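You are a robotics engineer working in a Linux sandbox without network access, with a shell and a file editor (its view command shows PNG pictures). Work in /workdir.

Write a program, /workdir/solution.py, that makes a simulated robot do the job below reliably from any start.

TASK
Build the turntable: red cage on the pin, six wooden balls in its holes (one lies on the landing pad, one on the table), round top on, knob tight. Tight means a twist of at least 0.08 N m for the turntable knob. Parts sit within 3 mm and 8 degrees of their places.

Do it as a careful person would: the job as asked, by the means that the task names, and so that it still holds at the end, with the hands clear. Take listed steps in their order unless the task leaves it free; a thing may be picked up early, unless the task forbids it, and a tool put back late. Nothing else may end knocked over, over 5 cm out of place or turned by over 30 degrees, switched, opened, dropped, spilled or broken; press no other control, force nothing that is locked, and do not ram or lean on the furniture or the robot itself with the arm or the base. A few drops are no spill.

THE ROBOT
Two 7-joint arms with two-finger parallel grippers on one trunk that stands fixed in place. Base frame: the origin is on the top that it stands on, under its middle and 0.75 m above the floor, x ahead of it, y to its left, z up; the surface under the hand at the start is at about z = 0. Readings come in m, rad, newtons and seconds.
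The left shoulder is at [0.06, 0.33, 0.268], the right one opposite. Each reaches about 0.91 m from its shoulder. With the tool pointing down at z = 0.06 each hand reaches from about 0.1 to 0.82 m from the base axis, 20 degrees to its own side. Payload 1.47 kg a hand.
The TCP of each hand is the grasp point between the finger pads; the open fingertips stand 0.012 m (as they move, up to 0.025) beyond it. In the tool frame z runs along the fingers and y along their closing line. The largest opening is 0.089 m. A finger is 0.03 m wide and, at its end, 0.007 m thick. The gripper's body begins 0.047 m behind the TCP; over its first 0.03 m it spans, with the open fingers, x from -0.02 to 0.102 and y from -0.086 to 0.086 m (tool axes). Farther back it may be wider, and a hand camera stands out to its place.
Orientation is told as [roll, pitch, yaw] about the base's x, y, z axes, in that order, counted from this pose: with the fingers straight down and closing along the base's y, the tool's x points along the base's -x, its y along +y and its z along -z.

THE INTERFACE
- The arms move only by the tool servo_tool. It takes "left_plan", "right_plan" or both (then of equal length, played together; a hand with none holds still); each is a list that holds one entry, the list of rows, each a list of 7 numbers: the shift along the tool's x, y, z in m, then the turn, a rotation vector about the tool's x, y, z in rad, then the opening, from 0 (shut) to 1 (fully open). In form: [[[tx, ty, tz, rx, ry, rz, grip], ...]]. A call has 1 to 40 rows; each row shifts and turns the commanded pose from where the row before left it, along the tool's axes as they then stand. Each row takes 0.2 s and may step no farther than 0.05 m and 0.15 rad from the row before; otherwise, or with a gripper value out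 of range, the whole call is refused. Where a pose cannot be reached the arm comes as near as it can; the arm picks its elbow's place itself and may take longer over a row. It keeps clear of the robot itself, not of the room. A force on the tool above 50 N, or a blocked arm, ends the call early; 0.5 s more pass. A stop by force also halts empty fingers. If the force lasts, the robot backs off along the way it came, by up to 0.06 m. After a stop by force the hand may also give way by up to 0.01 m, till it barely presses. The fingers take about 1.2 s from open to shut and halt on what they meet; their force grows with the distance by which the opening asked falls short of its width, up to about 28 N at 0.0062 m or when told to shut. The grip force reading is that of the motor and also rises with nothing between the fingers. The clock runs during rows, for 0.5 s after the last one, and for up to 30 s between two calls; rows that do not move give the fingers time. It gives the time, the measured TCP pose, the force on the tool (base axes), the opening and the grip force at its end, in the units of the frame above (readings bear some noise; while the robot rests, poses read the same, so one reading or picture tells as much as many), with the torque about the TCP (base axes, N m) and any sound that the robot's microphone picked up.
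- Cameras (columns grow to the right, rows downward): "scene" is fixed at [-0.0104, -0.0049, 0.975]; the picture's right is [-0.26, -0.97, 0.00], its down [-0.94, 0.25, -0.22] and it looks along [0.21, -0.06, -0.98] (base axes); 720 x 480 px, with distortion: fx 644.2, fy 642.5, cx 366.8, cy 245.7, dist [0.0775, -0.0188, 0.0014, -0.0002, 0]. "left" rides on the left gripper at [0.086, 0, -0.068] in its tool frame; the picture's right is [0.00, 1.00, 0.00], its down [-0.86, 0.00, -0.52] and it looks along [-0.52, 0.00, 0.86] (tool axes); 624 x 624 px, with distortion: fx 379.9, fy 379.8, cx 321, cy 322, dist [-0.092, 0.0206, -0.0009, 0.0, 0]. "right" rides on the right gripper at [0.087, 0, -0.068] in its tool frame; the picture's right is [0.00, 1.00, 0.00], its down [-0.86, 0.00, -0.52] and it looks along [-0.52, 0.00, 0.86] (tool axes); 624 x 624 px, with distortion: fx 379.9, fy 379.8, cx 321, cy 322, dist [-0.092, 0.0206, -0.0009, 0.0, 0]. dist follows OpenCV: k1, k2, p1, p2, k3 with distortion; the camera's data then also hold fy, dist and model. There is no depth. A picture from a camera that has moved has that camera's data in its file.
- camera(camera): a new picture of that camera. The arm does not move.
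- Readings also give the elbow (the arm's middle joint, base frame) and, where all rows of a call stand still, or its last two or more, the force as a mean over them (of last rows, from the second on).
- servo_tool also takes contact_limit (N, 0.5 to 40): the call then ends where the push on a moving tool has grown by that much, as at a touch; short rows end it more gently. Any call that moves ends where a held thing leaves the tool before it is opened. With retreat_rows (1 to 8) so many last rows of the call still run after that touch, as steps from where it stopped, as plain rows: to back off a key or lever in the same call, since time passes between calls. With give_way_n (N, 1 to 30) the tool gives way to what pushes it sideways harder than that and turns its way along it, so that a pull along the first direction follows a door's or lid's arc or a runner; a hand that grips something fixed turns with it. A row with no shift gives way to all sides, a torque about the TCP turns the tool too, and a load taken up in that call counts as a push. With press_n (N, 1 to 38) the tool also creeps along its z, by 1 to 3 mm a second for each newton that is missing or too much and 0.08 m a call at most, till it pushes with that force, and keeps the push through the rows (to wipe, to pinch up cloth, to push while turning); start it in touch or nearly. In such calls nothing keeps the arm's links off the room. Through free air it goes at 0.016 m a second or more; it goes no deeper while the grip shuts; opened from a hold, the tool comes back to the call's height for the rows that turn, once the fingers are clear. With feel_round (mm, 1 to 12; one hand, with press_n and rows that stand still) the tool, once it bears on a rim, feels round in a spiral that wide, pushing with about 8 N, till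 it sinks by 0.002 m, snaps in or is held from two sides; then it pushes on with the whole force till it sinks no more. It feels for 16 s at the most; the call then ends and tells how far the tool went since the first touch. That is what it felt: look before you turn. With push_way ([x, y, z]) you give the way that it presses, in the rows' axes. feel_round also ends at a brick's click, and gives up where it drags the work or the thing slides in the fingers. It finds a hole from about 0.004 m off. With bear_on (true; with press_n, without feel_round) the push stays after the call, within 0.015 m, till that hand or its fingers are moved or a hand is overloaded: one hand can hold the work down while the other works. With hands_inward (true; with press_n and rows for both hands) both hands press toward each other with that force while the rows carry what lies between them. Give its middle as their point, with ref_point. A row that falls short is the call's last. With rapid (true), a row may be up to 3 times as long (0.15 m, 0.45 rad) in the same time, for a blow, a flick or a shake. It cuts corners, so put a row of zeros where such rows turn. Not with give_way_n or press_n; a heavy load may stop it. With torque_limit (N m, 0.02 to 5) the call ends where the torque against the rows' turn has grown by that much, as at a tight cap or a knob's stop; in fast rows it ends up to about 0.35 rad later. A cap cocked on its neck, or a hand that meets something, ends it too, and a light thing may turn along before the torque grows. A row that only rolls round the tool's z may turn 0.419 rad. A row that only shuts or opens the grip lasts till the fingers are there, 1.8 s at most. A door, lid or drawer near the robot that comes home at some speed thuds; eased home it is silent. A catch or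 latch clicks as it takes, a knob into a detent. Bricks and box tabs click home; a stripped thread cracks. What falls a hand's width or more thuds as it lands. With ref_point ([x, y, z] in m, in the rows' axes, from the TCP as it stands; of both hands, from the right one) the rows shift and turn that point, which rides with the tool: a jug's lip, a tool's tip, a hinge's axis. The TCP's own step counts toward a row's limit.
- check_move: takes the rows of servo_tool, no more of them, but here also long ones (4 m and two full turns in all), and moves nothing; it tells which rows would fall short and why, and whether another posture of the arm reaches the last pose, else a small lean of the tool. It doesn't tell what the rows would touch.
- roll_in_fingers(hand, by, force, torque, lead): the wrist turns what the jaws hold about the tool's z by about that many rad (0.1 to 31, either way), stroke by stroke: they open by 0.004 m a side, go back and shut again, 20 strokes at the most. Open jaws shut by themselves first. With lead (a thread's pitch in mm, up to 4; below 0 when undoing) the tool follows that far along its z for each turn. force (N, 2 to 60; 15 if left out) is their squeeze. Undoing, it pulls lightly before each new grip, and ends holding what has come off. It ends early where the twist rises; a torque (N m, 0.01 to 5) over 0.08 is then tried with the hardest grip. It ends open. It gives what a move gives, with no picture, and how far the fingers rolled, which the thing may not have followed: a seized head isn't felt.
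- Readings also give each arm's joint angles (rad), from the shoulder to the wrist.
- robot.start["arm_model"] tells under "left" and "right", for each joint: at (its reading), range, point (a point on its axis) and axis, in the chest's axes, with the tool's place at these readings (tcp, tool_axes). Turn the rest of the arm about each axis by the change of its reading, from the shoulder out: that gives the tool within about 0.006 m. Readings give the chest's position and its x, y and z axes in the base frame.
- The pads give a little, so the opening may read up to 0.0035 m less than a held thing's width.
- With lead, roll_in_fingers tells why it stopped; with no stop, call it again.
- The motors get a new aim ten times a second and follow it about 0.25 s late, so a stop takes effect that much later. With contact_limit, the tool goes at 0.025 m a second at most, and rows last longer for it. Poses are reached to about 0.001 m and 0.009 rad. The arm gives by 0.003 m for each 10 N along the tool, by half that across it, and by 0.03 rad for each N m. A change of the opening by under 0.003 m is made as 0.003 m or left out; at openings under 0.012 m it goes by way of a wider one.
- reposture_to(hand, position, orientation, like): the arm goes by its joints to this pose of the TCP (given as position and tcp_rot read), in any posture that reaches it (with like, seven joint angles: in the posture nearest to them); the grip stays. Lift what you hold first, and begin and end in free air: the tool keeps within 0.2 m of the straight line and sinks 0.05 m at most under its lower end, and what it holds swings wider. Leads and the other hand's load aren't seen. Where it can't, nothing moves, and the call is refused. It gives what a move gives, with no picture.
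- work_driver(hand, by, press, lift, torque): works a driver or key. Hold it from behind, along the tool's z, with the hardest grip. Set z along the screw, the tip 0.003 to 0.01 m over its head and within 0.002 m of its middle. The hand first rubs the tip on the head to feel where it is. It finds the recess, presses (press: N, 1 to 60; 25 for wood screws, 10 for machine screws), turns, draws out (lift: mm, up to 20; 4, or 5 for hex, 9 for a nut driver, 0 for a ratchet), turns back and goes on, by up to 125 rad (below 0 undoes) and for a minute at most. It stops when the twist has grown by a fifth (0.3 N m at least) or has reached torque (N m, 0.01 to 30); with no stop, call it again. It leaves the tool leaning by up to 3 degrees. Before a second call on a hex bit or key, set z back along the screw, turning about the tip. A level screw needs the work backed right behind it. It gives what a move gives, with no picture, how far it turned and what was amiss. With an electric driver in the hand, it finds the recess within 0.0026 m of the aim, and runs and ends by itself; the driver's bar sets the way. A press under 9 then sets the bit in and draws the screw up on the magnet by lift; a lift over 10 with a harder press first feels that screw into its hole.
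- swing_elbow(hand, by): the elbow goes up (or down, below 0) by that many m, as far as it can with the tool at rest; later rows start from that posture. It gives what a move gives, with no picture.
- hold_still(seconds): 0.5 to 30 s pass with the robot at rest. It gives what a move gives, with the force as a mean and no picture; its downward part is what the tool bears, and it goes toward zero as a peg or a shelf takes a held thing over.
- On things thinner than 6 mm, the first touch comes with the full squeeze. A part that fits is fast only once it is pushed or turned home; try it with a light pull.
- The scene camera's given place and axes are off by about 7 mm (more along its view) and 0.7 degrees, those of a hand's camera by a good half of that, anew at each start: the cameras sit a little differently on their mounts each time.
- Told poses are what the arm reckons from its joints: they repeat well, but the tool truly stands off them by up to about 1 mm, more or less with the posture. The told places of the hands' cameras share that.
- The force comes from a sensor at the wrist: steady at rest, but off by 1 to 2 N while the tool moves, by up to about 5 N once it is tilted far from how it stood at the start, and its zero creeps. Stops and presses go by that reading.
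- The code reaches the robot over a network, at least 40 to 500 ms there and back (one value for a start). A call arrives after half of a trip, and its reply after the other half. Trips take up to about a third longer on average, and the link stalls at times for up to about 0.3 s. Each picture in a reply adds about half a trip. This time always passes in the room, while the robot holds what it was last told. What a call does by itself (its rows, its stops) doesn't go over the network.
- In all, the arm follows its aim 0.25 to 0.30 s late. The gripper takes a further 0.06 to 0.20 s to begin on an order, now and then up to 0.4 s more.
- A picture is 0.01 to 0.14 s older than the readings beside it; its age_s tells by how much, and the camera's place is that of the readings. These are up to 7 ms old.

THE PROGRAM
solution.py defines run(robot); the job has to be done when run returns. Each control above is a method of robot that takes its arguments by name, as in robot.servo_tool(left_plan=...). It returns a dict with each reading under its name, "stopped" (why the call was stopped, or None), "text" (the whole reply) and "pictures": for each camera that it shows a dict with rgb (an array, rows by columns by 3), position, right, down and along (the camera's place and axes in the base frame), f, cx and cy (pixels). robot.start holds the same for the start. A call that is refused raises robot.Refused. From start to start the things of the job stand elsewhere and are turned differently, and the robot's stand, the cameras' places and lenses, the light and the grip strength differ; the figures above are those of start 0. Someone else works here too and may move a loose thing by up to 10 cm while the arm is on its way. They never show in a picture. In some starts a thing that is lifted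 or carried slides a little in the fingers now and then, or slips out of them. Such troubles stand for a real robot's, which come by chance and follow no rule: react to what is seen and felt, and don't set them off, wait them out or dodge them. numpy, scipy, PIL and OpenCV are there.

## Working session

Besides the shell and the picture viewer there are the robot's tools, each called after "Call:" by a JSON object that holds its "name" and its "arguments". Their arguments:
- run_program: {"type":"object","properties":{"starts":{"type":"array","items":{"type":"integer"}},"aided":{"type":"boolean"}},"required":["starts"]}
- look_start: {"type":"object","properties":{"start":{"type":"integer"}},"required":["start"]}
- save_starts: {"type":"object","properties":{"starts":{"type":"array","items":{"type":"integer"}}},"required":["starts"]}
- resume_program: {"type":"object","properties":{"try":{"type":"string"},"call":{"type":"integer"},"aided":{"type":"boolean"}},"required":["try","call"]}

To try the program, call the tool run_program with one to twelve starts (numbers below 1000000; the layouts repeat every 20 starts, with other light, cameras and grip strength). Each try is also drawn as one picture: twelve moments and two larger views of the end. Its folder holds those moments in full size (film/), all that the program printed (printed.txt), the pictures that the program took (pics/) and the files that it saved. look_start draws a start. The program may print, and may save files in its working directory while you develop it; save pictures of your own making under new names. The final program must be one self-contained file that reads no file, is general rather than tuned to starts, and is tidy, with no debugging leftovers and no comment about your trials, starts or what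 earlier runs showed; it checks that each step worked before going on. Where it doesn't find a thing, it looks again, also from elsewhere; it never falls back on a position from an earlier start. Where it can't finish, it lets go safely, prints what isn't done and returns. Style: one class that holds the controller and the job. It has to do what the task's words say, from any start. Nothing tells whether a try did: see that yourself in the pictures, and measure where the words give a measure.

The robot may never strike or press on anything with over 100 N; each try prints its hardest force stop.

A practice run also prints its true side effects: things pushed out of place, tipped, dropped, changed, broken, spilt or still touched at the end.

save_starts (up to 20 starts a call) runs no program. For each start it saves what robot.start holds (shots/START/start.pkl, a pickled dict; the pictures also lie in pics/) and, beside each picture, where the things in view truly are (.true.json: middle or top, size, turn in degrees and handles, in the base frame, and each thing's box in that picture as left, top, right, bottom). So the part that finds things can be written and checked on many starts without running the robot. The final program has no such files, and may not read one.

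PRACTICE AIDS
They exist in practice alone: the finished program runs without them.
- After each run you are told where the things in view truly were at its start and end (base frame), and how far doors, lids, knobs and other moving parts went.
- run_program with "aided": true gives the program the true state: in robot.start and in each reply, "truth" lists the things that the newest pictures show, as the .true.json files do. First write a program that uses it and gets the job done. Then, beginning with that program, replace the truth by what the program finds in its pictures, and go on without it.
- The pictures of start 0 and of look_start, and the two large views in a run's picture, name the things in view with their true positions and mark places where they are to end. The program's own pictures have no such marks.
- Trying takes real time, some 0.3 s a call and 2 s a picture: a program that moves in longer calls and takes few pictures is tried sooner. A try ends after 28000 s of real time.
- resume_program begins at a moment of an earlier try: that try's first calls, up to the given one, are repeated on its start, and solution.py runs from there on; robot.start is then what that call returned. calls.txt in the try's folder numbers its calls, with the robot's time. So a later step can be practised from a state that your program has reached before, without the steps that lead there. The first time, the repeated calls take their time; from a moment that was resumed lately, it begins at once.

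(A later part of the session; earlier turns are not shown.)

```bash
cd /workdir && sed -n 1,520p solution.py
```

```text
"""Builds the turntable: cage on the pin, six balls in its holes, round top on, knob tight.

Every part is found by fitting its round outlines to the edges in the hand cameras' pictures.
A part's state is [x, y, z, slope of its axis along x, slope along y, turn about its axis].
A tool pose is (position, matrix whose columns are the tool's axes). Units: m, rad, N.
"""
from contextlib import suppress
from types import SimpleNamespace

import cv2
import numpy as np
from scipy.ndimage import map_coordinates
from scipy.optimize import least_squares
from scipy.spatial.transform import Rotation

UP = np.array([0.0, 0.0, 1.0])

# The robot. In the tool frame, BODY outlines the underside of a gripper and its camera, BEHIND
# the room that its back needs next to something tall, and FINGER how thick a finger is at each z.
SHOULDERS = {"left": np.array([0.06, 0.33, 0.268]), "right": np.array([0.06, -0.33, 0.268])}
PARKS = {"left": np.array([0.3, 0.24, 0.3]), "right": np.array([0.27, -0.55, 0.33])}
PARK_POSTURES = {"left": [0.7, -0.8, -0.3, 2.5, -0.2, 1.5, -2.4],
                 "right": [0.8, -1.3, -0.8, 2.2, -0.8, 2.0, -1.7]}
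SIDES = {"left": 1, "right": -1}
OTHER = {"left": "right", "right": "left"}
POSTS = np.array([[0.06, 0.33], [0.0, 0.0], [0.06, -0.33]])
CAMERA = np.array([0.086, 0.0, -0.068])
BODY = np.array([(x, y, -0.047) for x in (-0.025, 0.025) for y in (-0.07, -0.035, 0, 0.035, 0.07)]
                + [(x, y, -0.047) for x in (0.05, 0.078, 0.104) for y in (-0.02, 0.02)])
BEHIND = np.array([(x, y, -0.08) for x in (-0.036, -0.046) for y in (-0.07, -0.035, 0, 0.035, 0.07)])
FINGER = ((0.003, 0.024), (0.01, 0.02), (0.018, -0.003))
WIDEST = 0.089

# How it works: distances of the camera, places round the stand to search, and grasping.
# A calibration view is (distance, lean, swivel from the arm's bearing).
# A grip is a lean of the tool and how far off the fingers' middle the part is held.
FAR, NEAR = 0.38, 0.32
LOOKOUTS = np.array([(0.07, 0.2, 0), (0.07, -0.12, 0), (0.0, 0.0, 0.045), (0.0, 0.35, 0),
                     (0.22, 0.1, 0), (0.22, -0.2, 0), (0.03, -0.36, 0), (-0.14, 0.2, 0),
                     (-0.14, 0.0, 0)])
CALIBRATION_VIEWS = ((0.3, 0.0, 0.7), (0.2, -0.25, 0.7), (0.22, 0.25, 1.8), (0.21, 0.0, 2.9))
YAWS = np.radians(np.arange(-180, 180, 10))
GRIPS = [(lean, -0.02 * lean) for lean in np.arange(-7, 10) * 0.07] + [(0.0, -0.009), (0.0, 0.009)]
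TRAVEL_HEIGHT, CLEAR_HEIGHT = 0.125, 0.27
SLACK = 0.014
TRIES = 5
FIRM_TWIST = 0.2

# The parts. A disc's origin is the middle of its upper face, a ball's or the knob's its centre.
BALL_RADIUS = 0.0095
HOLE_CIRCLE = 0.035
PIN_TIP = 0.049

# The height of each origin over the stand's board when the turntable is built.
SEATS = {"stand": 0.0, "cage": 0.009, "ball": 0.0095, "top": 0.025, "knob": 0.0455}

# Per part: its width in the grip, how far below its origin the fingertips go and its foot lies,
# and the lookout to search first.
PARTS = {
    "cage": SimpleNamespace(width=0.028, depth=-0.002, foot=0.009, lookout=0),
    "ball": SimpleNamespace(width=0.019, depth=0.005, foot=0.0095, lookout=0),
    "top": SimpleNamespace(width=0.036, depth=-0.002, foot=0.006, lookout=1),
    "knob": SimpleNamespace(width=0.028, depth=0.004, foot=0.008, lookout=0),
}

# Colour steps from the inside of an outline to its outside; the best row counts.
WOOD = np.array([[0.8, 0.5, -0.3], [-0.3, 0.3, 0.9]])
RED = np.array([[0.7, -0.9, 0.0]])
LIGHT = np.array([[0.6, 0.6, 0.6]])
ANY = np.vstack([LIGHT, WOOD, RED, -LIGHT, -WOOD, -RED])
MAT_TINT = np.array([1.0, 1.16, 1.2])

# Outlines: (radius, height over the origin, side, colour step, number of the cage's hole).
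# Side 1 shows only on the half that faces the camera, -1 only on the far half, 0 all round.
OUTLINES = {
    "stand": [(0.056, 0.0, 0, WOOD, None), (0.0336, 0.0, 0, LIGHT, None),
              (0.0365, 0.0, 0, -LIGHT, None)],
    "stand rim": [(0.056, 0.0, 0, WOOD, None)],
    "cage": [(0.05, 0.0, -1, RED, None), (0.05, -0.0043, 1, RED, None)]
    + [(0.0101, height, side, -RED, hole)
       for hole in range(6) for height, side in ((0.0, 1), (-0.0043, -1))],
    "top": [(0.054, 0.0, 0, WOOD, None), (0.0055, 0.012, 0, -LIGHT, None)],
    "top rim": [(0.054, 0.0, 0, WOOD, None)],
    "cage rim": [(0.05, 0.0, 0, RED, None)],
    "knob": [(0.013, 0.008, -1, -LIGHT, None), (0.013, -0.008, 1, -LIGHT, None)],
    "ball": [(BALL_RADIUS, 0.0, 0, ANY, None)],
}
DISCS = ("stand", "cage", "top")

# Seeing: where a part's colour and a ball's shading are sampled, the clarity that a sighting
# needs, and the height at which the search for a part begins.
FACE_RADII = {"stand": (0.025, 0.045), "cage": (0.01, 0.02), "top": (0.03, 0.043),
              "knob": (0.004, 0.009), "ball": (0.0025, 0.005)}
SPOTS = 0.28 * np.array([(x, y) for x in range(-3, 4) for y in range(-3, 4) if x * x + y * y <= 9])
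CLEAR = {"stand": 0.4, "cage": 0.33, "top": 0.55, "knob": 0.22, "ball": 0.31}
NUDGE = [0.001, 0.001, 0.001, 0, 0, 0]
USUAL_HEIGHT = {"stand": 0.0385, "cage": 0.013, "top": 0.014, "knob": 0.012, "ball": 0.016}


def unit(vector):
    return vector / np.maximum(np.linalg.norm(vector, axis=-1, keepdims=True), 1e-12)


def heading(angle):
    return np.stack([np.cos(angle), np.sin(angle), np.zeros_like(angle)], axis=-1)


def gap(a, b):
    """Distance between two places, seen from above."""
    return np.linalg.norm(np.asarray(a)[..., :2] - np.asarray(b)[..., :2], axis=-1)


def upright(point):
    """The state of a part that stands level at this point."""
    return np.r_[point[:3], 0.0, 0.0, 0.0]


def axis_of(state):
    return unit(np.concatenate([state[..., 3:5], np.ones_like(state[..., :1])], axis=-1))


def across(axis):
    """Two directions at right angles to an axis and to each other."""
    second = unit(np.cross(axis, [1.0, 0.0, 0.0]))
    return np.cross(second, axis), second


def make_view(picture, mount, gains):
    """A picture with its camera; mount is the camera's shift and turn from its told place, and
    gains undo its colour cast."""
    left, _, right = np.linalg.svd(np.array([picture[k] for k in ("right", "down", "along")]).T)
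    return SimpleNamespace(
        rgb=cv2.GaussianBlur(np.minimum(picture["rgb"] * gains, 255).astype(np.float32), (0, 0), 0.8),
        told_place=np.array(picture["position"], float), told_axes=left @ right, mount=mount,
        focal=np.array([picture["f"], picture.get("fy", picture["f"])]),
        centre=np.array([picture["cx"], picture["cy"]]),
        dist=np.array(picture.get("dist", np.zeros(5)), float), grain={})


def eye(view):
    return view.told_place + view.told_axes @ view.mount[:3]


def project(view, points):
    """The pixels of points in the base frame; those far out of view land outside the picture."""
    local = (points - eye(view)) @ view.told_axes @ Rotation.from_rotvec(view.mount[3:]).as_matrix()
    x, y = (np.clip(local[..., i] / np.maximum(local[..., 2], 1e-3), -1.3, 1.3) for i in (0, 1))
    k1, k2, p1, p2, k3 = view.dist
    r2 = x * x + y * y
    radial = 1 + r2 * (k1 + r2 * (k2 + r2 * k3))
    bent = [x * radial + 2 * p1 * x * y + p2 * (r2 + 2 * x * x),
            y * radial + 2 * p2 * x * y + p1 * (r2 + 2 * y * y)]
    return np.stack(bent, axis=-1) * view.focal + view.centre


def in_picture(view, pixels, margin=3):
    return np.all((pixels > margin) & (pixels < np.array(view.rgb.shape[1::-1]) - 1 - margin), -1)


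def sample(image, pixels):
    where = [pixels[..., 1], pixels[..., 0]]
    return np.stack([map_coordinates(image[..., i], where, order=1, mode="nearest")
                     for i in range(image.shape[2])], axis=-1)


def outline(view, kind, state, count=48):
    """Pixels [..., outline, point], outward normals and visibility of a part's outlines."""
    middle = state[..., None, :3]
    axis = unit(eye(view) - middle) if kind == "ball" else axis_of(state)[..., None, :]
    first, second = across(axis)
    angles = np.linspace(0, 2 * np.pi, count, endpoint=False)[:, None]
    outward = np.cos(angles) * first + np.sin(angles) * second
    circles, shown = [], []
    for radius, height, side, _, hole in OUTLINES[kind]:
        points = middle + height * axis + radius * outward
        if hole is not None:
            angle = state[..., None, 5:] + hole * np.pi / 3
            points = points + HOLE_CIRCLE * (np.cos(angle) * first + np.sin(angle) * second)
        circles.append(points)
        shown.append(side * np.sum(outward * (eye(view) - points), axis=-1) >= 0)
    pixels = project(view, np.stack(circles, axis=-3))
    along = unit(np.roll(pixels, -1, axis=-2) - np.roll(pixels, 1, axis=-2))
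    normals = np.stack([-along[..., 1], along[..., 0]], axis=-1)
    return pixels, normals, np.stack(shown, axis=-2)


def edge_grain(view, blur):
    """Per pixel the doubled direction of the colour edge: of length near 1 on any clear edge,
    and near 0 on smooth shading."""
    if blur not in view.grain:
        image = cv2.GaussianBlur(np.sqrt(view.rgb + 8), (0, 0), blur)
        dy, dx = np.gradient(image, axis=(0, 1))
        xx, yy, xy = (dx * dx).sum(-1), (dy * dy).sum(-1), (dx * dy).sum(-1)
        energy = xx + yy + 1e-9
        weight = 1 / (energy + 0.015 / blur)
        if blur < 1:
            weight *= np.clip(2 - 2 * cv2.GaussianBlur(energy, (0, 0), 2) / energy, 0, 1)
        view.grain[blur] = np.dstack([xx - yy, 2 * xy]) * weight[..., None]
    return view.grain[blur]


def outline_score(view, kind, states, blur):
    """For each state, how well edges run along its outlines: up to 1."""
    scores = []
    for batch in np.array_split(states, len(states) // 2000 + 1):
        pixels, normals, shown = outline(view, kind, batch, 24)
        grain = sample(edge_grain(view, blur), pixels)
        x, y = normals[..., 0], normals[..., 1]
        agree = (x * x - y * y) * grain[..., 0] + 2 * x * y * grain[..., 1]
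        scores.append((agree * shown * in_picture(view, pixels)).sum((1, 2)) / shown.sum((1, 2)))
    return np.concatenate(scores)


def find_edges(view, kind, state, reach):
    """The strongest fitting edge within reach pixels across each point of the outlines."""
    pixels, normals, shown = outline(view, kind, state)
    steps = np.arange(-reach - 1.5, reach + 1.6, 0.5)
    colours = sample(view.rgb, pixels[..., None, :] + normals[..., None, :] * steps[:, None])
    falls = colours[..., :-4, :] - colours[..., 4:, :]
    strength = np.stack([(fall @ line[3].T).max(-1) for fall, line in zip(falls, OUTLINES[kind])])
    best = strength[..., 1:-1].argmax(-1)[..., None] + 1
    before, peak, after = (np.take_along_axis(strength, best + i, -1)[..., 0] for i in (-1, 0, 1))
    bend = np.minimum(before - 2 * peak + after, -1e-6)
    offset = steps[best[..., 0] + 2] + np.clip(0.25 * (before - after) / bend, -0.5, 0.5)
    found = shown & in_picture(view, pixels) & (peak > np.maximum(3.0, np.maximum(before, after)))
    return SimpleNamespace(pixels=pixels + normals * offset[..., None], normals=normals,
                           shown=shown, found=found, offset=offset)


def misfit(views, kind, state, edges):
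    return np.concatenate([((outline(view, kind, state)[0] - e.pixels) * e.normals).sum(-1)[e.found]
                           for view, e in zip(views, edges)])


def support(view, kind, state):
    """The share of a part's visible outlines that lies on edges of the right colours."""
    edges = find_edges(view, kind, state, 3)
    slack = max(1.2, 0.0006 * view.focal[0] / np.linalg.norm(eye(view) - state[:3]))
    return (edges.found & (abs(edges.offset) < slack)).sum() / edges.shown.sum()


def fit(views, kind, guess, spread, reaches, mount_spread=np.zeros(6)):
    """The state near guess that suits the edges. With mount_spread it also adjusts the mount."""
    mount = views[0].mount
    start, spread = np.r_[guess, mount], np.r_[spread, mount_spread]
    free = np.diag(spread)[spread > 0]

    def state_at(change):
        values = start + change @ free
        mount[:] = values[6:]
        return values[:6]

    change = np.zeros(len(free))
    for reach in reaches:
        edges = [find_edges(view, kind, state_at(change), reach) for view in views]
        change = least_squares(lambda c: np.r_[misfit(views, kind, state_at(c), edges), 0.3 * c],
                               change, loss="cauchy", f_scale=0.2 * reach, max_nfev=15).x
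    return state_at(change)


def varied(state, *ways):
    """All states made by adding to state one row of each list of changes."""
    states = state[None]
    for changes in ways:
        states = (states[:, None] + changes[None]).reshape(-1, 6)
    return states


def shifts(direction, reach, step):
    """Changes of a state along a direction, which may leave out the state's last entries."""
    count = int(round(reach / step))
    return np.arange(-count, count + 1)[:, None] * step * np.pad(direction, (0, 6 - len(direction)))


def has_colour(kind, colours):
    red, green, blue = np.moveaxis(colours + 1.0, -1, 0)
    if kind == "cage":
        return (green < 0.52 * red) & (blue > 0.55 * green)
    if kind == "knob":
        return (red < 110) & (green > 0.72 * red) & (green < 1.2 * red) & (blue > 0.55 * red)
    pale = (red > 38) & (green > 0.67 * red) & (blue > 0.5 * green)
    glare = np.minimum(red, green) > 200
    return pale & (glare | ((green < 1.03 * red) & (blue < 0.86 * red)))


def ring_pixels(view, states, radii):
    """The pixels on level rings round each state."""
    ring = (np.array(radii)[:, None, None] * heading(np.arange(8) * np.pi / 4)).reshape(-1, 3)
    return project(view, states[..., None, :3] + ring)


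def roundness(view, states):
    """For each state, how much the picture is shaded like a ball lit from some side: up to 1.
    It goes by blue, which is the last colour to be overexposed on wood."""
    middle = states[:, None, :3]
    first, second = across(unit(eye(view) - middle))
    points = middle + BALL_RADIUS * (SPOTS[:, :1] * first + SPOTS[:, 1:] * second)
    shade = sample(view.rgb[..., 2:], project(view, points))[..., 0] + 1
    shade = shade / shade.mean(-1, keepdims=True) - 1
    normals = np.c_[SPOTS, np.sqrt(1 - (SPOTS ** 2).sum(-1))]
    lit = np.vstack([np.maximum(normals @ normals.T, 0) ** power for power in (0.6, 1.2, 2)])
    match = (shade @ unit(lit - lit.mean(-1, keepdims=True)).T).max(-1)
    return 1 - np.sqrt(1 - match ** 2 / ((shade ** 2).sum(-1) + 0.012))


def shape_score(view, kind, states):
    """For each state, how well the picture shows the part's shape there: up to about 1."""
    if kind in DISCS:
        return outline_score(view, kind + " rim", states, 3.0)
    sharp = outline_score(view, kind, states, 0.7)
    if kind == "ball":
        return (sharp + outline_score(view, kind, states, 1.0)) / 2 + roundness(view, states) - 0.8
    marks = sample(edge_grain(view, 0.7), ring_pixels(view, states, FACE_RADII[kind]))
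    return sharp - np.linalg.norm(marks, axis=-1).mean(-1)


def likeness(view, kind, states):
    """The shape's score for each state where the part's colour shows, and 0 elsewhere."""
    fits = in_picture(view, project(view, states[:, :3]))
    face = sample(view.rgb, ring_pixels(view, states[fits], FACE_RADII[kind]))
    coloured = has_colour(kind, face).mean(-1) > 0.6
    if kind == "knob":
        around = sample(view.rgb, ring_pixels(view, states[fits], [0.022]))
        around /= face.mean(-2, keepdims=True) + 1
        coloured &= ((around.mean(-1) > 1.15) | (around[..., 2] > 1.15 * around[..., 0])).mean(-1) > 0.4
    fits[fits] = coloured
    scores = np.zeros(len(states))
    scores[fits] = shape_score(view, kind, states[fits])
    return scores


def candidates(view, kind, around, reach):
    """The states at which a part of this kind seems to lie near a point, best first."""
    step = (4.0 if kind in DISCS else 1.5) * (eye(view)[2] - around[2]) / view.focal[0]
    states = varied(upright(around), shifts([1, 0], reach, step), shifts([0, 1], reach, step))
    scores, found = likeness(view, kind, states), []
    while len(found) < 25 and scores.max() > 0.5 * CLEAR[kind]:
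        found.append(states[scores.argmax()])
        scores[gap(states, found[-1]) < 1.5 * OUTLINES[kind][0][0]] = 0
    return found


def best_of(views, kind, states):
    return states[sum(shape_score(view, kind, states) for view in views).argmax()]


def measure(views, kind, guess, leeway, most_tilt=0.4):
    """The state of a part near guess; leeway lists (direction, how far off it may be that way)."""
    pixel = np.linalg.norm(guess[:3] - eye(views[0])) / views[0].focal[0]
    step = pixel * (4.0 if kind in DISCS else 1.2)
    ways = [shifts(direction, reach, step) for direction, reach in leeway]
    if kind not in DISCS:
        state = best_of(views, kind, varied(guess, *ways))
        return fit(views, kind, state, [0.003, 0.003, 0.003, 0, 0, 0], (1.5, 1.5))
    tilt = 0.0 if kind == "stand" else most_tilt
    ways += [shifts([0, 0, 0, 1], tilt, 0.1), shifts([0, 0, 0, 0, 1], tilt, 0.1)]
    state = best_of(views, kind, varied(guess, *ways))
    state = fit(views, kind + " rim", state, [0.01, 0.01, 0.01, tilt, tilt, 0], (6, 3))
    if kind == "cage":
        turns = varied(state, shifts([0, 0, 0, 0, 0, 1], 0.52, 0.03))
        state = turns[sum(outline_score(view, kind, turns, 1.5) for view in views).argmax()]
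    return fit(views, kind, state, [0.01, 0.01, 0.01, tilt, tilt, 0.2 * (kind == "cage")], (4, 2))


def measure_held(view, kind, expected, closing):
    """The state of a part between fingers that close along a line; it may have slid in them."""
    sight, guess = unit(expected - eye(view)), upright(expected)
    leeway = [(np.cross(sight, closing), 0.01), (closing, 0.001),
              (sight, 0.001 if kind == "ball" else 0.007)]
    states = [guess] + [measure([view], kind, guess, leeway, tilt) for tilt in (0, 0.3)]
    _, level, tilted = (support(view, kind, state) for state in states)
    return states[np.argmax([0.3, level, tilted - 0.1])]


def clarity_of(views, kind, state):
    """How clearly all the views show such a part at this state: up to 1."""
    likenesses = [likeness(view, kind, state[None])[0] for view in views]
    return min(np.mean(likenesses), np.mean([support(view, kind, state) for view in views]))


def find_parts(views, kind, around, reach):
    """The sightings of a kind of part that two views give within reach of a point, clearest first."""
    sightings = []
    for first, second in (views, views[::-1]):
        for guess in candidates(first, kind, around, reach):
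            sight = guess[:3] - eye(first)
            if all(np.linalg.norm(np.cross(seen.state[:3] - guess[:3], unit(sight))) > 0.008
                   for seen in sightings):
                play = 0.008 * np.linalg.norm(sight)
                state = measure([first, second], kind, guess,
                                [(unit(sight), 0.03), ([1, 0], play), ([0, 1], play)])
                clarity = clarity_of(views, kind, state)
                is_new = all(gap(state, seen.state) > 0.01 for seen in sightings)
                if is_new and clarity > 0.72 * CLEAR[kind]:
                    sightings.append(SimpleNamespace(state=state, clarity=clarity, views=views))
    return sorted(sightings, key=lambda seen: -seen.clarity)


def shows_floor(colours):
    """Whether colours are those of the bare table or of the mat."""
    red, green, blue = np.moveaxis(colours + 1.0, -1, 0)
    return ((blue < 0.5 * green) & (green > 0.42 * red)) | (green + blue > 2.08 * red + 2)


def shows_board(views, state):
    """Whether the rim of the stand's board shows round this state."""
    state = fit(views, "stand rim", state, NUDGE, (4, 2))
    return np.mean([support(view, "stand rim", state) for view in views]) > 0.35


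def empty_holes(views, cage):
    """The angles of the holes whose red far wall shows, as no ball hides it."""
    angles = cage[5] + np.arange(6) * np.pi / 3
    holes = cage[:3] + HOLE_CIRCLE * heading(angles)
    empty = np.zeros(6, bool)
    for view in views:
        away = np.arctan2(*(holes - eye(view)).T[1::-1])[:, None] + np.linspace(-0.4, 0.4, 5)
        walls = sample(view.rgb, project(view, holes[:, None] + 0.0097 * heading(away)))
        empty |= has_colour("cage", walls).mean(-1) > 0.5
    return angles[empty]


def wrapped(angle):
    return (angle + np.pi) % (2 * np.pi) - np.pi


def turned(rotation_vector):
    return Rotation.from_rotvec(rotation_vector).as_matrix()


def orient(yaw, lean=0.0, axis=UP):
    """Tool axes for fingers that point down an axis; a lean above 0 raises the camera."""
    closing = unit(np.cross(axis, heading(yaw)))
    return np.column_stack([np.cross(axis, closing), closing, -axis]) @ turned([0, lean, 0])


def bearing(hand, point):
    return np.arctan2(*(point - SHOULDERS[hand])[1::-1])


def yaw_of(hand, pose, swivel=np.pi):
    """The tool's yaw, counted so that it lies within half a turn of this swivel from the arm."""
    middle = bearing(hand, pose[0]) + swivel
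    return middle + wrapped(np.arctan2(-pose[1][0, 1], pose[1][1, 1]) - middle)


def within_reach(hand, pose):
    """Whether the wrist can take this pose, clear of the robot's posts and of the parked hand."""
    position, axes = pose
    flange = position - 0.247 * axes[:, 2] - SHOULDERS[hand]
    outward = unit(flange * [1, 1, 0])
    wrist = flange - 0.076 * unit(outward - axes[:, 2] * (outward @ axes[:, 2]))
    body = position + BODY @ axes.T
    return (abs(yaw_of(hand, pose) - bearing(hand, position) - np.pi) < np.pi - 0.3
            and 0.15 < np.linalg.norm(wrist) < 0.63 and wrist @ outward > 0.06
            and gap(body[:, None], POSTS).min() > 0.085
            and np.linalg.norm(body - SHOULDERS[OTHER[hand]], axis=-1).min() > 0.125
            and gap(position, PARKS[OTHER[hand]]) > 0.24)


def hand_for(place):
    return "left" if place[1] > -0.2 else "right"


def option(cost, position, axes, **details):
    return SimpleNamespace(cost=cost, pose=(position, axes), **details)


def hold_point(kind, lean=0.0, aside=0.0):
    """Where a part's origin belongs in the tool frame, given how deep the fingers may reach."""
    part = PARTS[kind]
    fingertips = np.sqrt(0.055 ** 2 - (part.width / 2 - 0.009) ** 2) - 0.03
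    return np.array([aside, 0.0, fingertips - part.depth + (0.015 - abs(aside)) * np.tan(abs(lean))])


def obstacles(seen, points):
    """For each point near a sighted part, whether a thing lies under it, and whether that is a
    tall, dark one."""
    low, high = (np.array([sample(view.rgb, project(view, points * [1, 1, 0] + height * UP))
                           for view in seen.views]) for height in (seen.state[2], 0.09))
    taken = ~shows_floor(low).any(0)
    return taken, taken & ~shows_floor(high).any(0) & (np.maximum(low, high).max((0, 2)) < 80)


def clutter(seen, pose, opening, stand):
    """How much the fingers and the gripper would overhang other things round a sighted part,
    above all tall ones and the stand."""
    fingers = [(x, side * (opening / 2 + y), z) for y, z in FINGER for x in (-0.016, 0, 0.016)
               for side in (-1, 1)]
    fingers, body, behind = (pose[0] + shape @ pose[1].T for shape in (fingers, BODY, BEHIND))
    hand = np.vstack([fingers, body])
    hits = (gap(hand, stand) < 0.022) & (hand[:, 2] < stand[2] + PIN_TIP + 0.005)
    if seen.state[2] < stand[2]:
        hits |= (gap(hand, stand) < 0.062) & (hand[:, 2] < stand[2] + SEATS["top"] + 0.005)
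    taken, tall = obstacles(seen, body)
    return (3 * np.sqrt(hits.sum()) + tall.sum() + np.mean(taken * np.where(body[:, 2] < 0.06, 3.0, 0.5))
            + 3 * obstacles(seen, fingers[:12])[0].mean() + 3 * obstacles(seen, behind)[1].mean())


class TurntableBuilder:
    """Moves the two arms and builds the turntable with them."""

    def __init__(self, robot):
        self.robot = robot
        self.reply = robot.start
        self.aim = {hand: self.pose(hand) for hand in SHOULDERS}
        self.opening = dict.fromkeys(SHOULDERS, WIDEST)
        self.mount = {hand: np.zeros(6) for hand in SHOULDERS}
        self.gains = {hand: np.ones(3) for hand in SHOULDERS}
        self.stand = {}
        self.leads = {kind: [] for kind in PARTS}
        self.held = None

    # Moving

    def reading(self, hand, name):
        return np.array(self.reply[f"{hand}_{name}"], float)

    def pose(self, hand):
        turn = Rotation.from_euler("xyz", self.reading(hand, "tcp_rot")).as_matrix()
```

```bash
cd /workdir && sed -n 520,1060p solution.py
```

```text
        turn = Rotation.from_euler("xyz", self.reading(hand, "tcp_rot")).as_matrix()
        return self.reading(hand, "position"), turn @ orient(0.0)

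    def rows(self, hand, poses, step, turn):
        """Rows through these poses that turn the wrist the way round that its joint allows."""
        position, axes = self.aim[hand]
        yaw = yaw_of(hand, self.aim[hand], np.pi + SIDES[hand] * self.reading(hand, "joint angles")[6])
        tilt = Rotation.from_matrix(orient(yaw).T @ axes).as_rotvec()
        rows = []
        for goal in poses:
            goal_yaw = yaw_of(hand, goal)
            goal_tilt = Rotation.from_matrix(orient(goal_yaw).T @ goal[1]).as_rotvec()
            count = 1 + int(max(np.linalg.norm(goal[0] - position) / step,
                                (abs(goal_yaw - yaw) + np.linalg.norm(goal_tilt - tilt)) / turn))
            for share in np.arange(1, count + 1) / count:
                after = (orient(yaw + share * (goal_yaw - yaw))
                         @ turned(tilt + share * (goal_tilt - tilt)))
                rows.append(np.r_[axes.T @ (goal[0] - position) / count,
                                  Rotation.from_matrix(axes.T @ after).as_rotvec(),
                                  self.opening[hand] / WIDEST].tolist())
                axes = after
            position, yaw, tilt = goal[0], goal_yaw, goal_tilt
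        return rows

    def move(self, hand, *poses, step=0.035, turn=0.13, rest=1, **limits):
        """Goes through the poses. Tells whether a touch, a twist or the arm's reach stopped it."""
        rows = self.rows(hand, poses, step, turn)
        rows += [[0.0] * 6 + rows[-1][6:]] * rest
        for first in range(0, len(rows), 40):
            self.reply = self.robot.servo_tool(**{f"{hand}_plan": [rows[first:first + 40]]}, **limits)
            stopped = bool(self.reply["stopped"]) or "out of reach" in self.reply["text"]
            if stopped:
                break
        (position, axes), (true_position, true_axes) = poses[-1], self.pose(hand)
        lag = true_position - position
        if gap(true_position, position) > 0.003 or "feel_round" in limits:
            position = true_position
        elif stopped or "press_n" in limits or abs(lag[2]) > 0.003:
            position = position + UP * lag
        self.aim[hand] = position, true_axes if abs(true_axes - axes).max() > 0.02 else axes
        return stopped

    def shift(self, hand, offset, **manner):
        position, axes = self.aim[hand]
        return self.move(hand, (position + offset, axes), **manner)

    def steer(self, hand, pose, **manner):
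        """A move that makes up for how far the arm now stands off its aim."""
        lag = self.aim[hand][0] - self.pose(hand)[0]
        return self.move(hand, (pose[0] + lag, pose[1]), **manner)

    def pressing(self, hand, force):
        """The settings for pushing down with this force, allowing for the unloaded sensor's drift."""
        return {"press_n": max(1.0, force + self.reading(hand, "wrist_force")[2]),
                "push_way": (-self.aim[hand][1][2]).tolist()}

    def grip(self, hand, opening):
        self.opening[hand] = opening
        self.reply = self.robot.servo_tool(**{f"{hand}_plan": [[[0.0] * 6 + [opening / WIDEST]]]})

    def routes(self, hand, pose):
        """The ways to a pose: up, across above the work, and down. A held part is turned before it
        is over the stand. Near the other arm, a wide turn is made where the camera has room for it."""
        lowest = max(TRAVEL_HEIGHT, pose[0][2] if self.held else 0.0)
        start, end = ((np.r_[position[:2], max(position[2], lowest)], axes)
                      for position, axes in (self.aim[hand], pose))
        if self.held:
            via = end[0] + unit(start[0] - end[0]) * min(gap(start[0], end[0]), 0.14)
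            yield start, (via, end[1]), end, pose
        yield start, end, pose
        post, middle = SHOULDERS[OTHER[hand]], (start[0] + end[0]) / 2
        if abs(yaw_of(hand, start) - yaw_of(hand, end)) > 0.5:
            for room, height in ((0.215, middle[2]), (0.32, CLEAR_HEIGHT)):
                via = np.r_[post[:2] + unit((middle - post)[:2]) * max(room, gap(middle, post)), height]
                yield start, (via, start[1]), (via, end[1]), end, pose

    def repose(self, hand, joints):
        """Swings the arm, with the tool at rest, to the posture nearest these joint angles."""
        position, axes = self.aim[hand]
        with suppress(self.robot.Refused):
            self.reply = self.robot.reposture_to(
                hand=hand, position=position.tolist(), like=list(map(float, joints)),
                orientation=Rotation.from_matrix(axes @ orient(0.0)).as_euler("xyz").tolist())

    def raise_elbow(self, hand):
        """Undoes the sideways drift of the elbow, which would run the shoulder into its stop."""
        joints = self.reading(hand, "joint angles")
        if abs(joints[2]) > 0.4:
            position, axes = self.aim[hand]
            joints[[0, 2]] = -SIDES[hand] * bearing(hand, position - 0.247 * axes[:, 2]), 0.0
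            self.repose(hand, joints)

    def park(self, hand):
        """Takes an arm out of the way: out from under the other arm if need be, up, and to its own
        side, where it turns the bulge of its shoulder away from the work."""
        for sidestep in (0.0, 0.05, 0.05):
            position, axes = self.aim[hand]
            if gap(position, PARKS[hand]) > 0.01:
                away = unit((position - SHOULDERS[OTHER[hand]]) * [1, 1, 0])
                low = position + sidestep * away
                high = low + 0.04 * away + max(CLEAR_HEIGHT - low[2], 0) * UP
                self.move(hand, (low, axes), (high, axes),
                          (PARKS[hand], orient(bearing(hand, PARKS[hand]) + 0.5 * SIDES[hand])))
        if abs(self.reading(hand, "joint angles")[0] - PARK_POSTURES[hand][0]) > 0.25:
            self.repose(hand, PARK_POSTURES[hand])

    def choose(self, hand, options):
        """The cheapest of the options that the arm can reach, with its route, or None. Where no
        route leads there from here, the arm sets out from its parking place."""
        self.park(OTHER[hand])
        yaw = yaw_of(hand, self.aim[hand])
        options = [choice for choice in options if within_reach(hand, choice.pose)]
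        options.sort(key=lambda choice: choice.cost + 0.1 * abs(yaw_of(hand, choice.pose) - yaw))
        for _ in range(2 if options else 0):
            for choice in options[:3] + options[3:60:6]:
                for choice.route in self.routes(hand, choice.pose):
                    plan = {f"{hand}_plan": [self.rows(hand, choice.route, 0.15, 0.5)]}
                    if "would fall short" not in self.robot.check_move(**plan)["text"]:
                        return choice
            self.park(hand)
        return None

    # Looking

    def snap(self, hand):
        picture = self.robot.camera(camera=hand)["pictures"][hand]
        return make_view(picture, self.mount[hand], self.gains[hand])

    def look(self, hand, target, distance, lean, yaw, aside=0.0):
        """A view of the target from about this distance, lean and yaw, or None if out of reach."""
        options = []
        for swing in YAWS:
            axes = orient(yaw + swing, lean)
            for farther in (1.0, 1.25, 1.5):
                sight = np.array([-0.3, aside, 0.954]) * distance * farther
                options.append(option(abs(swing) + 2 * farther, target - axes @ (CAMERA + sight), axes))
        choice = self.choose(hand, options)
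        if choice is None:
            return None
        self.opening[hand] = WIDEST
        self.move(hand, *choice.route)
        self.raise_elbow(hand)
        return self.snap(hand)

    def spot(self, hand, kind, target, distance, reach, lean=0.22, yaw=0.0):
        """Looks twice at the target; gives the parts of this kind within reach of it, the
        clearest first."""
        first = self.look(hand, target[:3], distance, lean, yaw, -0.17)
        second = first and self.look(hand, target[:3], distance, lean, yaw, 0.17)
        return find_parts([first, second], kind, target[:3], reach) if second else []

    def calibrate(self, hand, guess):
        """Learns from four views of the bare stand on its mat how this hand's camera sits, its
        colour cast, and where the stand is for this hand. Tells whether that worked."""
        views = [self.look(hand, guess, distance, lean, bearing(hand, guess) + SIDES[hand] * swivel)
                 for distance, lean, swivel in CALIBRATION_VIEWS]
        if None in views:
            return False
        spread = np.repeat([0.004, 0.007], 3)
        state = fit(views, "stand rim", upright(guess), [0.01, 0.01, 0, 0, 0, 0], (24, 12, 5), spread)
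        state = fit(views, "stand", state, [0.01, 0.01, 0.001, 0, 0, 0], (3, 2), spread)
        if min(support(view, "stand", state) for view in views) < 0.6:
            self.mount[hand][:] = 0
            return False
        self.stand[hand] = state[:3]
        mat = 1 + np.vstack([sample(view.rgb, ring_pixels(view, state[:3] * [1, 1, 0], [0.068, 0.074]))
                             for view in views])
        self.gains[hand] *= np.clip(MAT_TINT / np.percentile(mat / mat[:, :1], 70, axis=0), 0.7, 1.4)
        return True

    def find_stand(self):
        """Finds the stand with its pin, and calibrates both hand cameras on it."""
        for offset in LOOKOUTS:
            target = np.r_[offset[:2] + [0.2, -0.42], USUAL_HEIGHT["stand"]]
            for seen in self.spot(hand_for(target), "stand", target, FAR, 0.3):
                guess = np.r_[seen.state[:2], target[2]]
                if self.calibrate("right", guess) and self.calibrate("left", self.stand["right"]):
                    return
        raise RuntimeError("the stand was not found")

    def seated(self, kind, proud=0.0):
        """The sighting of this part if it sits level on the pin, at most so far above its seat,
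        else None. Follows the stand if that has been shifted."""
        seat = self.stand["left"] + UP * SEATS[kind]
        for swivel in (0.7, 2.2, 3.4):
            for seen in self.spot("left", kind, seat, 0.2, 0.12, -0.3, bearing("left", seat) + swivel):
                state, board = seen.state, upright([*seen.state[:2], self.stand["left"][2]])
                if (seen.clarity > CLEAR[kind] and -0.0025 < state[2] - seat[2] < 0.0025 + proud
                        and np.hypot(*state[3:5]) < 0.07
                        and (gap(state, seat) < 0.004 or shows_board(seen.views, board))):
                    shifted = max(gap(state, seat) - 0.0005, 0) * unit((state[:3] - seat) * [1, 1, 0])
                    self.stand = {hand: place + shifted for hand, place in self.stand.items()}
                    return seen
        return None

    def is_loose(self, kind, state):
        """Whether a part lies about. A ball in the cage and the knob on its thread do not."""
        seat = self.stand["left"] + UP * SEATS[kind]
        in_place = gap(state, seat) < {"ball": 0.05, "knob": 0.008}.get(kind, 0.0)
        return state[2] > (seat[2] + 0.007 if in_place else 0.002)

    def sightings(self, kind):
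        """Close sightings of loose parts of a kind: first where some were seen, then all round,
        and then all round again from another side, where fainter ones count too."""
        leads = self.leads[kind]
        offsets = sorted(LOOKOUTS, key=lambda offset: gap(offset, LOOKOUTS[PARTS[kind].lookout]))
        lookouts = [(np.r_[self.stand["left"][:2], USUAL_HEIGHT[kind]] + offset, yaw)
                    for yaw in (0.0, 1.2) for offset in offsets]
        yaw = 0.0
        while leads or lookouts:
            if not leads:
                target, yaw = lookouts.pop(0)
                found = self.spot(hand_for(target), kind, target, FAR, 0.3, yaw=yaw)
                leads += [seen.state for seen in found if self.is_loose(kind, seen.state)]
                continue
            target = leads.pop(0)
            least = CLEAR[kind] * (0.8 if yaw else 1.0)
            found = [seen for seen in self.spot(hand_for(target), kind, target, NEAR, 0.12, yaw=yaw)
                     if seen.clarity > least and self.is_loose(kind, seen.state)]
            if found:
                seen = min(found, key=lambda seen: gap(seen.state, target))
                leads[:] = [lead for lead in leads if gap(lead, seen.state) > 0.015]
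                if gap(seen.state, target) < 0.03:
                    yield hand_for(target), seen
                else:
                    leads.insert(0, seen.state)

    # Handling

    def holds(self, hand, kind):
        return -0.0045 < self.reading(hand, "width") - PARTS[kind].width < 0.002

    def plan_grasp(self, hand, kind, seen, failures):
        """The best option to grasp a sighted part, unlike those that have failed, or None."""
        options = []
        axis = axis_of(seen.state) if np.hypot(*seen.state[3:5]) > 0.025 else UP
        for lean, aside in GRIPS:
            hold = hold_point(kind, lean, aside)
            placeable = kind == "ball" or self.pin_poses(hand, kind, hold, lean)
            if not placeable or (kind == "knob" and lean):
                continue
            for yaw in YAWS:
                axes = orient(yaw, lean, axis)
                pose = seen.state[:3] - axes @ hold, axes
                cost = (100 * abs(aside) + max(0, -2 * lean) + 0.3 * abs(yaw)
                        + clutter(seen, pose, PARTS[kind].width + SLACK, self.stand[hand])
                        + sum(np.cos(yaw - failed.yaw) ** 2 / (1 + 5 * abs(lean - failed.lean))
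                              for failed in failures))
                options.append(option(cost, *pose, yaw=yaw, lean=lean, hold=hold))
        return self.choose(hand, options)

    def grasp(self, hand, kind, seen, plan):
        """Checks from close by that the part is still there, and takes it. Tells whether it did."""
        position, axes = plan.pose
        opening = self.opening[hand] = PARTS[kind].width + SLACK
        self.move(hand, *plan.route[:-2], (np.r_[position[:2], CLEAR_HEIGHT - 0.02], axes))
        hover = position + 0.04 * axis_of(seen.state)
        if not self.move(hand, (hover, axes), step=0.005, contact_limit=4):
            view = self.snap(hand)
            state = measure([view, *seen.views], kind, seen.state,
                            [(UP, 0.01), ([1, 0], 0.002), ([0, 1], 0.002)], most_tilt=0.0)
            if support(view, kind, fit([view], kind, state, NUDGE, (4, 2))) > 0.25:
                goal = state[:3] - axes @ plan.hold
                if self.steer(hand, (goal, axes), step=0.004, contact_limit=4):
                    self.shift(hand, 0.0015 * UP)
                if self.aim[hand][0][2] < goal[2] + 0.004:
                    self.grip(hand, 0.0)
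                    if self.holds(hand, kind):
                        self.held = SimpleNamespace(hand=hand, kind=kind, lean=plan.lean,
                                                    point=plan.hold, taken_at=plan.pose)
                        return True
                    self.grip(hand, opening)
        self.shift(hand, UP * (CLEAR_HEIGHT - self.aim[hand][0][2]))
        return False

    def fetch(self, kind):
        """Finds a loose part of this kind and grasps it."""
        failures = []
        for hand, seen in self.sightings(kind):
            plan = self.plan_grasp(hand, kind, seen, failures)
            if plan is None:
                hand = OTHER[hand]
                plan = self.plan_grasp(hand, kind, seen, failures)
            if plan is not None:
                if self.grasp(hand, kind, seen, plan):
                    return
                failures.append(plan)
                if len(failures) < TRIES:
                    self.leads[kind].insert(0, seen.state)
        raise RuntimeError(f"no loose {kind} could be found and grasped")

    def sweep(self, hand):
        """The longest run of yaws, clockwise, that the hand can take at the pin."""
        centre = self.stand[hand] + 0.07 * UP
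        yaws = bearing(hand, centre) + np.arange(5.2, 0.8, -0.125)
        blocked = [i for i, yaw in enumerate(yaws) if not within_reach(hand, (centre, orient(yaw)))]
        return max(np.split(yaws, blocked), key=len)[1:]

    def pin_poses(self, hand, kind, point, lean):
        """The options (cost, pose) for holding a part over the pin and lowering it to its seat."""
        stand, part, options = self.stand[hand], PARTS[kind], []
        best_yaw = max(self.sweep(hand), default=0.0) if kind == "knob" else 0.0
        for yaw in YAWS:
            axes = orient(yaw, lean)
            if within_reach(hand, (stand + UP * SEATS[kind] - axes @ point, axes)):
                hover = stand + UP * (PIN_TIP + part.foot + 0.012)
                options.append(option(0.3 * abs(wrapped(yaw - best_yaw)), hover - axes @ point, axes))
        return options

    def note_leads(self):
        """Notes where to look for a part like the one that leaves the hand: on the stand, and here."""
        hand, kind = self.held.hand, self.held.kind
        self.leads[kind][:0] = [upright(self.stand[hand] + UP * min(SEATS[kind] + 0.01, 0.035)),
                                upright([*self.pose(hand)[0][:2], USUAL_HEIGHT[kind]])]

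    def still_held(self):
        """Whether the part is still in the fingers."""
        if self.reply["stopped"]:
            self.grip(self.held.hand, 0.0)
        if not self.holds(self.held.hand, self.held.kind):
            self.note_leads()
            self.held = None
        return self.held is not None

    def carry(self, options):
        """Takes the held part to the best of the options and sees how it sits in the fingers.
        Gives that option, or None if the part was lost on the way."""
        held = self.held
        choice = self.choose(held.hand, options)
        if choice is None:
            raise RuntimeError(f"the {held.kind} can't be brought to the stand")
        self.move(held.hand, *choice.route, step=0.025)
        if not self.still_held():
            return None
        position, axes = self.pose(held.hand)
        state = measure_held(self.snap(held.hand), held.kind, position + axes @ held.point, axes[:, 1])
        held.point, held.axis = axes.T @ (state[:3] - position), axes.T @ axis_of(state)
        return choice

    def holding_at(self, place):
        """The pose near the present one that holds the part level at this place."""
        axes = self.aim[self.held.hand][1]
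        axes = turned(np.cross(axes @ self.held.axis, UP)) @ axes
        return place - axes @ self.held.point, axes

    def release(self, hand):
        self.grip(hand, min(self.reading(hand, "width") + 0.007, WIDEST))
        self.held = None
        self.shift(hand, 0.06 * UP)

    def put_back(self):
        """Takes the held part back to where it lay, lowers it until it rests, and lets go."""
        hand, (position, axes) = self.held.hand, self.held.taken_at
        choice = self.choose(hand, [option(0.0, position + 0.06 * UP, axes)])
        if choice:
            self.move(hand, *choice.route, step=0.025)
        self.shift(hand, -UP * self.aim[hand][0][2], step=0.004, contact_limit=3)
        self.note_leads()
        self.release(hand)

    def lower_on_pin(self, height, slack):
        """Brings the held part down the pin to within slack of this height over the stand, feeling
        for the hole where it catches. Tells whether it got there; with no stand under it, it is
        put back."""
        held = self.held
        hand, stand = held.hand, self.stand[held.hand]
        for _ in range(3):
            if not self.carry(self.pin_poses(hand, held.kind, held.point, held.lean)):
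                return False
            for above in (0.007, 0.003):
                self.steer(hand, self.holding_at(stand + UP * (PIN_TIP + PARTS[held.kind].foot + above)),
                           contact_limit=4)
            low, push = self.holding_at(stand + UP * height)[0][2], self.pressing(hand, 5)
            for coaxing in (push, dict(push, feel_round=4), dict(push, feel_round=4), None):
                touched = self.shift(hand, UP * (low - 0.009 - self.pose(hand)[0][2]), step=0.0015,
                                     contact_limit=3)
                if not touched and self.pose(hand)[0][2] < low - 0.007:
                    self.put_back()
                    return False
                if not self.still_held():
                    return False
                if self.pose(hand)[0][2] < low + slack:
                    return True
                if coaxing:
                    self.move(hand, self.aim[hand], rest=4, **coaxing)
        raise RuntimeError(f"the {held.kind} does not go on the pin")

    # The job

    def mount_disc(self, kind):
        """Puts the cage or the top on the pin, and tells whether it then sits there."""
        self.fetch(kind)
        if self.lower_on_pin(SEATS[kind], 0.006):
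            self.release(self.held.hand)
        return self.seated(kind)

    def mount_cage(self):
        for _ in range(TRIES):
            if self.mount_disc("cage"):
                return
            self.seated("stand")
        raise RuntimeError("the cage does not sit on the pin")

    def drop_in(self, holes):
        """Sets the held ball into one of these holes, with the fingers along the ring of holes.
        If they are all blocked, it is put back."""
        hand = self.held.hand
        options = []
        for angle in holes:
            hole = self.stand[hand] + HOLE_CIRCLE * heading(angle) + UP * (SEATS["ball"] + 0.0065)
            for swing in (0.0, -0.25, 0.25):
                for yaw in (angle + swing, angle + swing + np.pi):
                    axes = orient(yaw, self.held.lean)
                    options.append(option(0.3 * abs(wrapped(yaw)) + abs(swing),
                                          hole + 0.02 * UP - axes @ self.held.point, axes, hole=hole))
        while options:
            choice = self.carry(options)
            if choice is None:
                return
            position, axes = self.holding_at(choice.hole)
            position[2] = max(position[2], choice.pose[0][2] - 0.02)
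            if not self.steer(hand, (position + 0.01 * UP, axes), contact_limit=4):
                self.steer(hand, (position, axes), step=0.004, contact_limit=4)
            if self.pose(hand)[0][2] < position[2] + 0.004:
                self.release(hand)
                return
            options = [other for other in options if other.hole is not choice.hole]
        self.put_back()

    def load_balls(self):
        for _ in range(6 + 2 * TRIES):
            cage = self.seated("cage")
            if not cage:
                raise RuntimeError("the cage is no longer seen on the pin")
            holes = empty_holes(cage.views, cage.state)
            if len(holes) == 0:
                return
            self.fetch("ball")
            self.drop_in(holes)
        raise RuntimeError("the balls do not stay in the cage")

    def mount_top(self):
        for _ in range(TRIES):
            if self.mount_disc("top"):
                return
            if self.seated("cage"):
                self.load_balls()
        raise RuntimeError("the top does not sit on the balls")

    def stroke(self, hand, point, push):
        """Turns the gripped knob, which lies at this point of the tool, as far as the wrist goes.
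        Tells whether it resisted."""
        position, axes = self.aim[hand]
        knob, start = position + axes @ point, yaw_of(hand, self.aim[hand])
        poses = [(knob - orient(yaw) @ point, orient(yaw)) for yaw in self.sweep(hand) if yaw < start]
        return self.move(hand, self.aim[hand], *poses, torque_limit=0.1, **push)

    def start_knob(self):
        """Sets the knob on the pin's thread and gives it a first turn."""
        for _ in range(TRIES):
            self.fetch("knob")
            hand = self.held.hand
            push = self.pressing(hand, 3)
            if self.lower_on_pin(PIN_TIP + 0.003, 0.003):
                self.stroke(hand, self.held.point, push)
                self.release(hand)
            if self.seated("knob", proud=0.006):
                return
            self.seated("top")
        raise RuntimeError("the knob does not take the thread")

    def tighten(self, hand):
        """Grips the knob hard and turns it on in small steps. Tells whether it bore a firm twist."""
        unloaded = self.reading(hand, "ft_torque")[2]
        self.grip(hand, 0.0)
        for _ in range(14):
            position, axes = self.aim[hand]
            self.move(hand, (position, turned(-0.025 * UP) @ axes))
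            if self.reading(hand, "ft_torque")[2] - unloaded > FIRM_TWIST:
                return True
        return False

    def run_down(self, hand):
        """Turns the knob down its thread, stroke by stroke, and tells whether it got tight."""
        knob, point, axes = PARTS["knob"], hold_point("knob"), orient(self.sweep(hand)[0])
        centre = self.stand[hand] + UP * (SEATS["knob"] + point[2] + 0.002)
        approach = self.choose(hand, [option(0.0, centre + 0.03 * UP, axes)])
        if approach is None:
            return False
        self.opening[hand] = knob.width + SLACK
        self.move(hand, *approach.route)
        resists = False
        for _ in range(24):
            self.steer(hand, (centre, axes), contact_limit=4)
            push = self.pressing(hand, 3)
            self.grip(hand, knob.width - 0.004)
            if not self.holds(hand, "knob"):
                break
            if resists and self.tighten(hand):
                return True
            resists = self.stroke(hand, point, push)
            self.grip(hand, knob.width + SLACK)
            self.steer(hand, (centre + 0.004 * UP, axes))
        return False

    def fasten_knob(self):
        self.start_knob()
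        for _ in range(3):
            tight = self.run_down("left")
            self.release("left")
            if self.seated("knob") and tight:
                return
        raise RuntimeError("the knob does not get tight")

    def build(self):
        steps = [("finding the stand", self.find_stand),
                 ("cage on the pin", self.mount_cage),
                 ("six balls in the cage", self.load_balls),
                 ("top on", self.mount_top),
                 ("knob tight", self.fasten_knob)]
        try:
            while steps:
                steps[0][1]()
                steps.pop(0)
            print("The turntable is built.")
        except (RuntimeError, self.robot.Refused) as trouble:
            print(f"Not done: {', '.join(name for name, _ in steps)} ({trouble}).")
        with suppress(self.robot.Refused):
            if self.held:
                self.put_back()
            for hand in SHOULDERS:
                self.park(hand)


def run(robot):
    TurntableBuilder(robot).build()
```

```bash
cd /workdir && ls runs/025_start606 runs/025_start606/pics | head -30; head -20 runs/025_start606/calls.txt; echo; tail -90 runs/025_start606/calls.txt | cut -c1-220
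```

```text
runs/025_start606:
calls.txt
film
film.png
pics
printed.txt
solution.py

runs/025_start606/pics:
000_left.json
000_left.png
000_right.json
000_right.png
000_scene.json
000_scene.png
004_right.json
004_right.png
009_right.json
009_right.png
013_right.json
013_right.png
016_right.json
016_right.png
020_right.json
020_right.png
024_right.json
024_right.png
030_left.json
030_left.png
034_left.json
1 2.4 s servo_tool
2 2.5 s check_move
3 4.3 s servo_tool
4 4.4 s camera
5 4.5 s check_move
6 6.5 s servo_tool
7 7.8 s reposture_to
8 7.9 s camera
9 10.4 s check_move
10 12.6 s servo_tool
11 12.8 s camera
12 13.0 s check_move
13 14.8 s servo_tool
14 14.8 s camera
15 14.9 s check_move
16 18.8 s servo_tool
17 18.8 s camera
18 19.0 s check_move
19 22.4 s servo_tool
20 23.6 s reposture_to

304 467.4 s camera
305 469.0 s check_move
306 473.2 s servo_tool
307 481.2 s servo_tool
308 481.2 s camera
309 484.4 s servo_tool
310 485.8 s servo_tool
311 485.8 s check_move
312 493.2 s servo_tool
313 493.3 s camera
314 494.7 s servo_tool
315 495.7 s servo_tool
316 497.9 s servo_tool
317 498.7 s servo_tool
318 508.7 s servo_tool
319 509.7 s servo_tool
320 510.9 s servo_tool
321 511.0 s check_move
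322 514.0 s servo_tool
323 516.0 s reposture_to
324 516.1 s camera
325 516.2 s check_move
326 517.8 s servo_tool
327 519.2 s reposture_to
328 519.3 s camera
329 521.3 s check_move
330 530.5 s servo_tool
331 532.5 s servo_tool
332 534.2 s servo_tool
333 542.0 s servo_tool
334 543.7 s servo_tool
335 551.0 s servo_tool
336 552.0 s servo_tool
337 554.5 s servo_tool
338 562.4 s servo_tool
339 563.5 s servo_tool
340 571.0 s servo_tool
341 572.0 s servo_tool
342 574.5 s servo_tool
343 582.3 s servo_tool
344 583.5 s servo_tool
345 590.9 s servo_tool
346 591.9 s servo_tool
347 593.8 s servo_tool
348 601.6 s servo_tool
349 602.6 s servo_tool
350 610.0 s servo_tool
351 611.0 s servo_tool
352 612.7 s servo_tool
353 620.5 s servo_tool
354 621.7 s servo_tool
355 629.1 s servo_tool
356 630.1 s servo_tool
357 631.9 s servo_tool
358 639.6 s servo_tool
359 641.0 s servo_tool
360 648.4 s servo_tool
361 649.4 s servo_tool
362 651.1 s servo_tool
363 659.0 s servo_tool
364 660.1 s servo_tool
365 667.5 s servo_tool
366 668.5 s servo_tool
367 670.3 s servo_tool
368 676.8 s servo_tool
369 678.0 s servo_tool
370 684.2 s servo_tool
371 685.2 s servo_tool
372 686.9 s servo_tool
373 687.9 s servo_tool
374 688.9 s servo_tool
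375 689.9 s servo_tool
376 690.9 s servo_tool
377 691.9 s servo_tool
378 692.9 s servo_tool
379 693.9 s servo_tool
380 694.9 s servo_tool
381 695.9 s servo_tool
382 696.9 s servo_tool
383 697.9 s servo_tool
384 699.1 s servo_tool
385 699.1 s check_move
386 708.2 s servo_tool
387 709.5 s reposture_to
388 709.6 s camera
389 709.7 s check_move
390 711.3 s servo_tool
391 712.8 s reposture_to
392 712.8 s camera
393 719.2 s servo_tool
```

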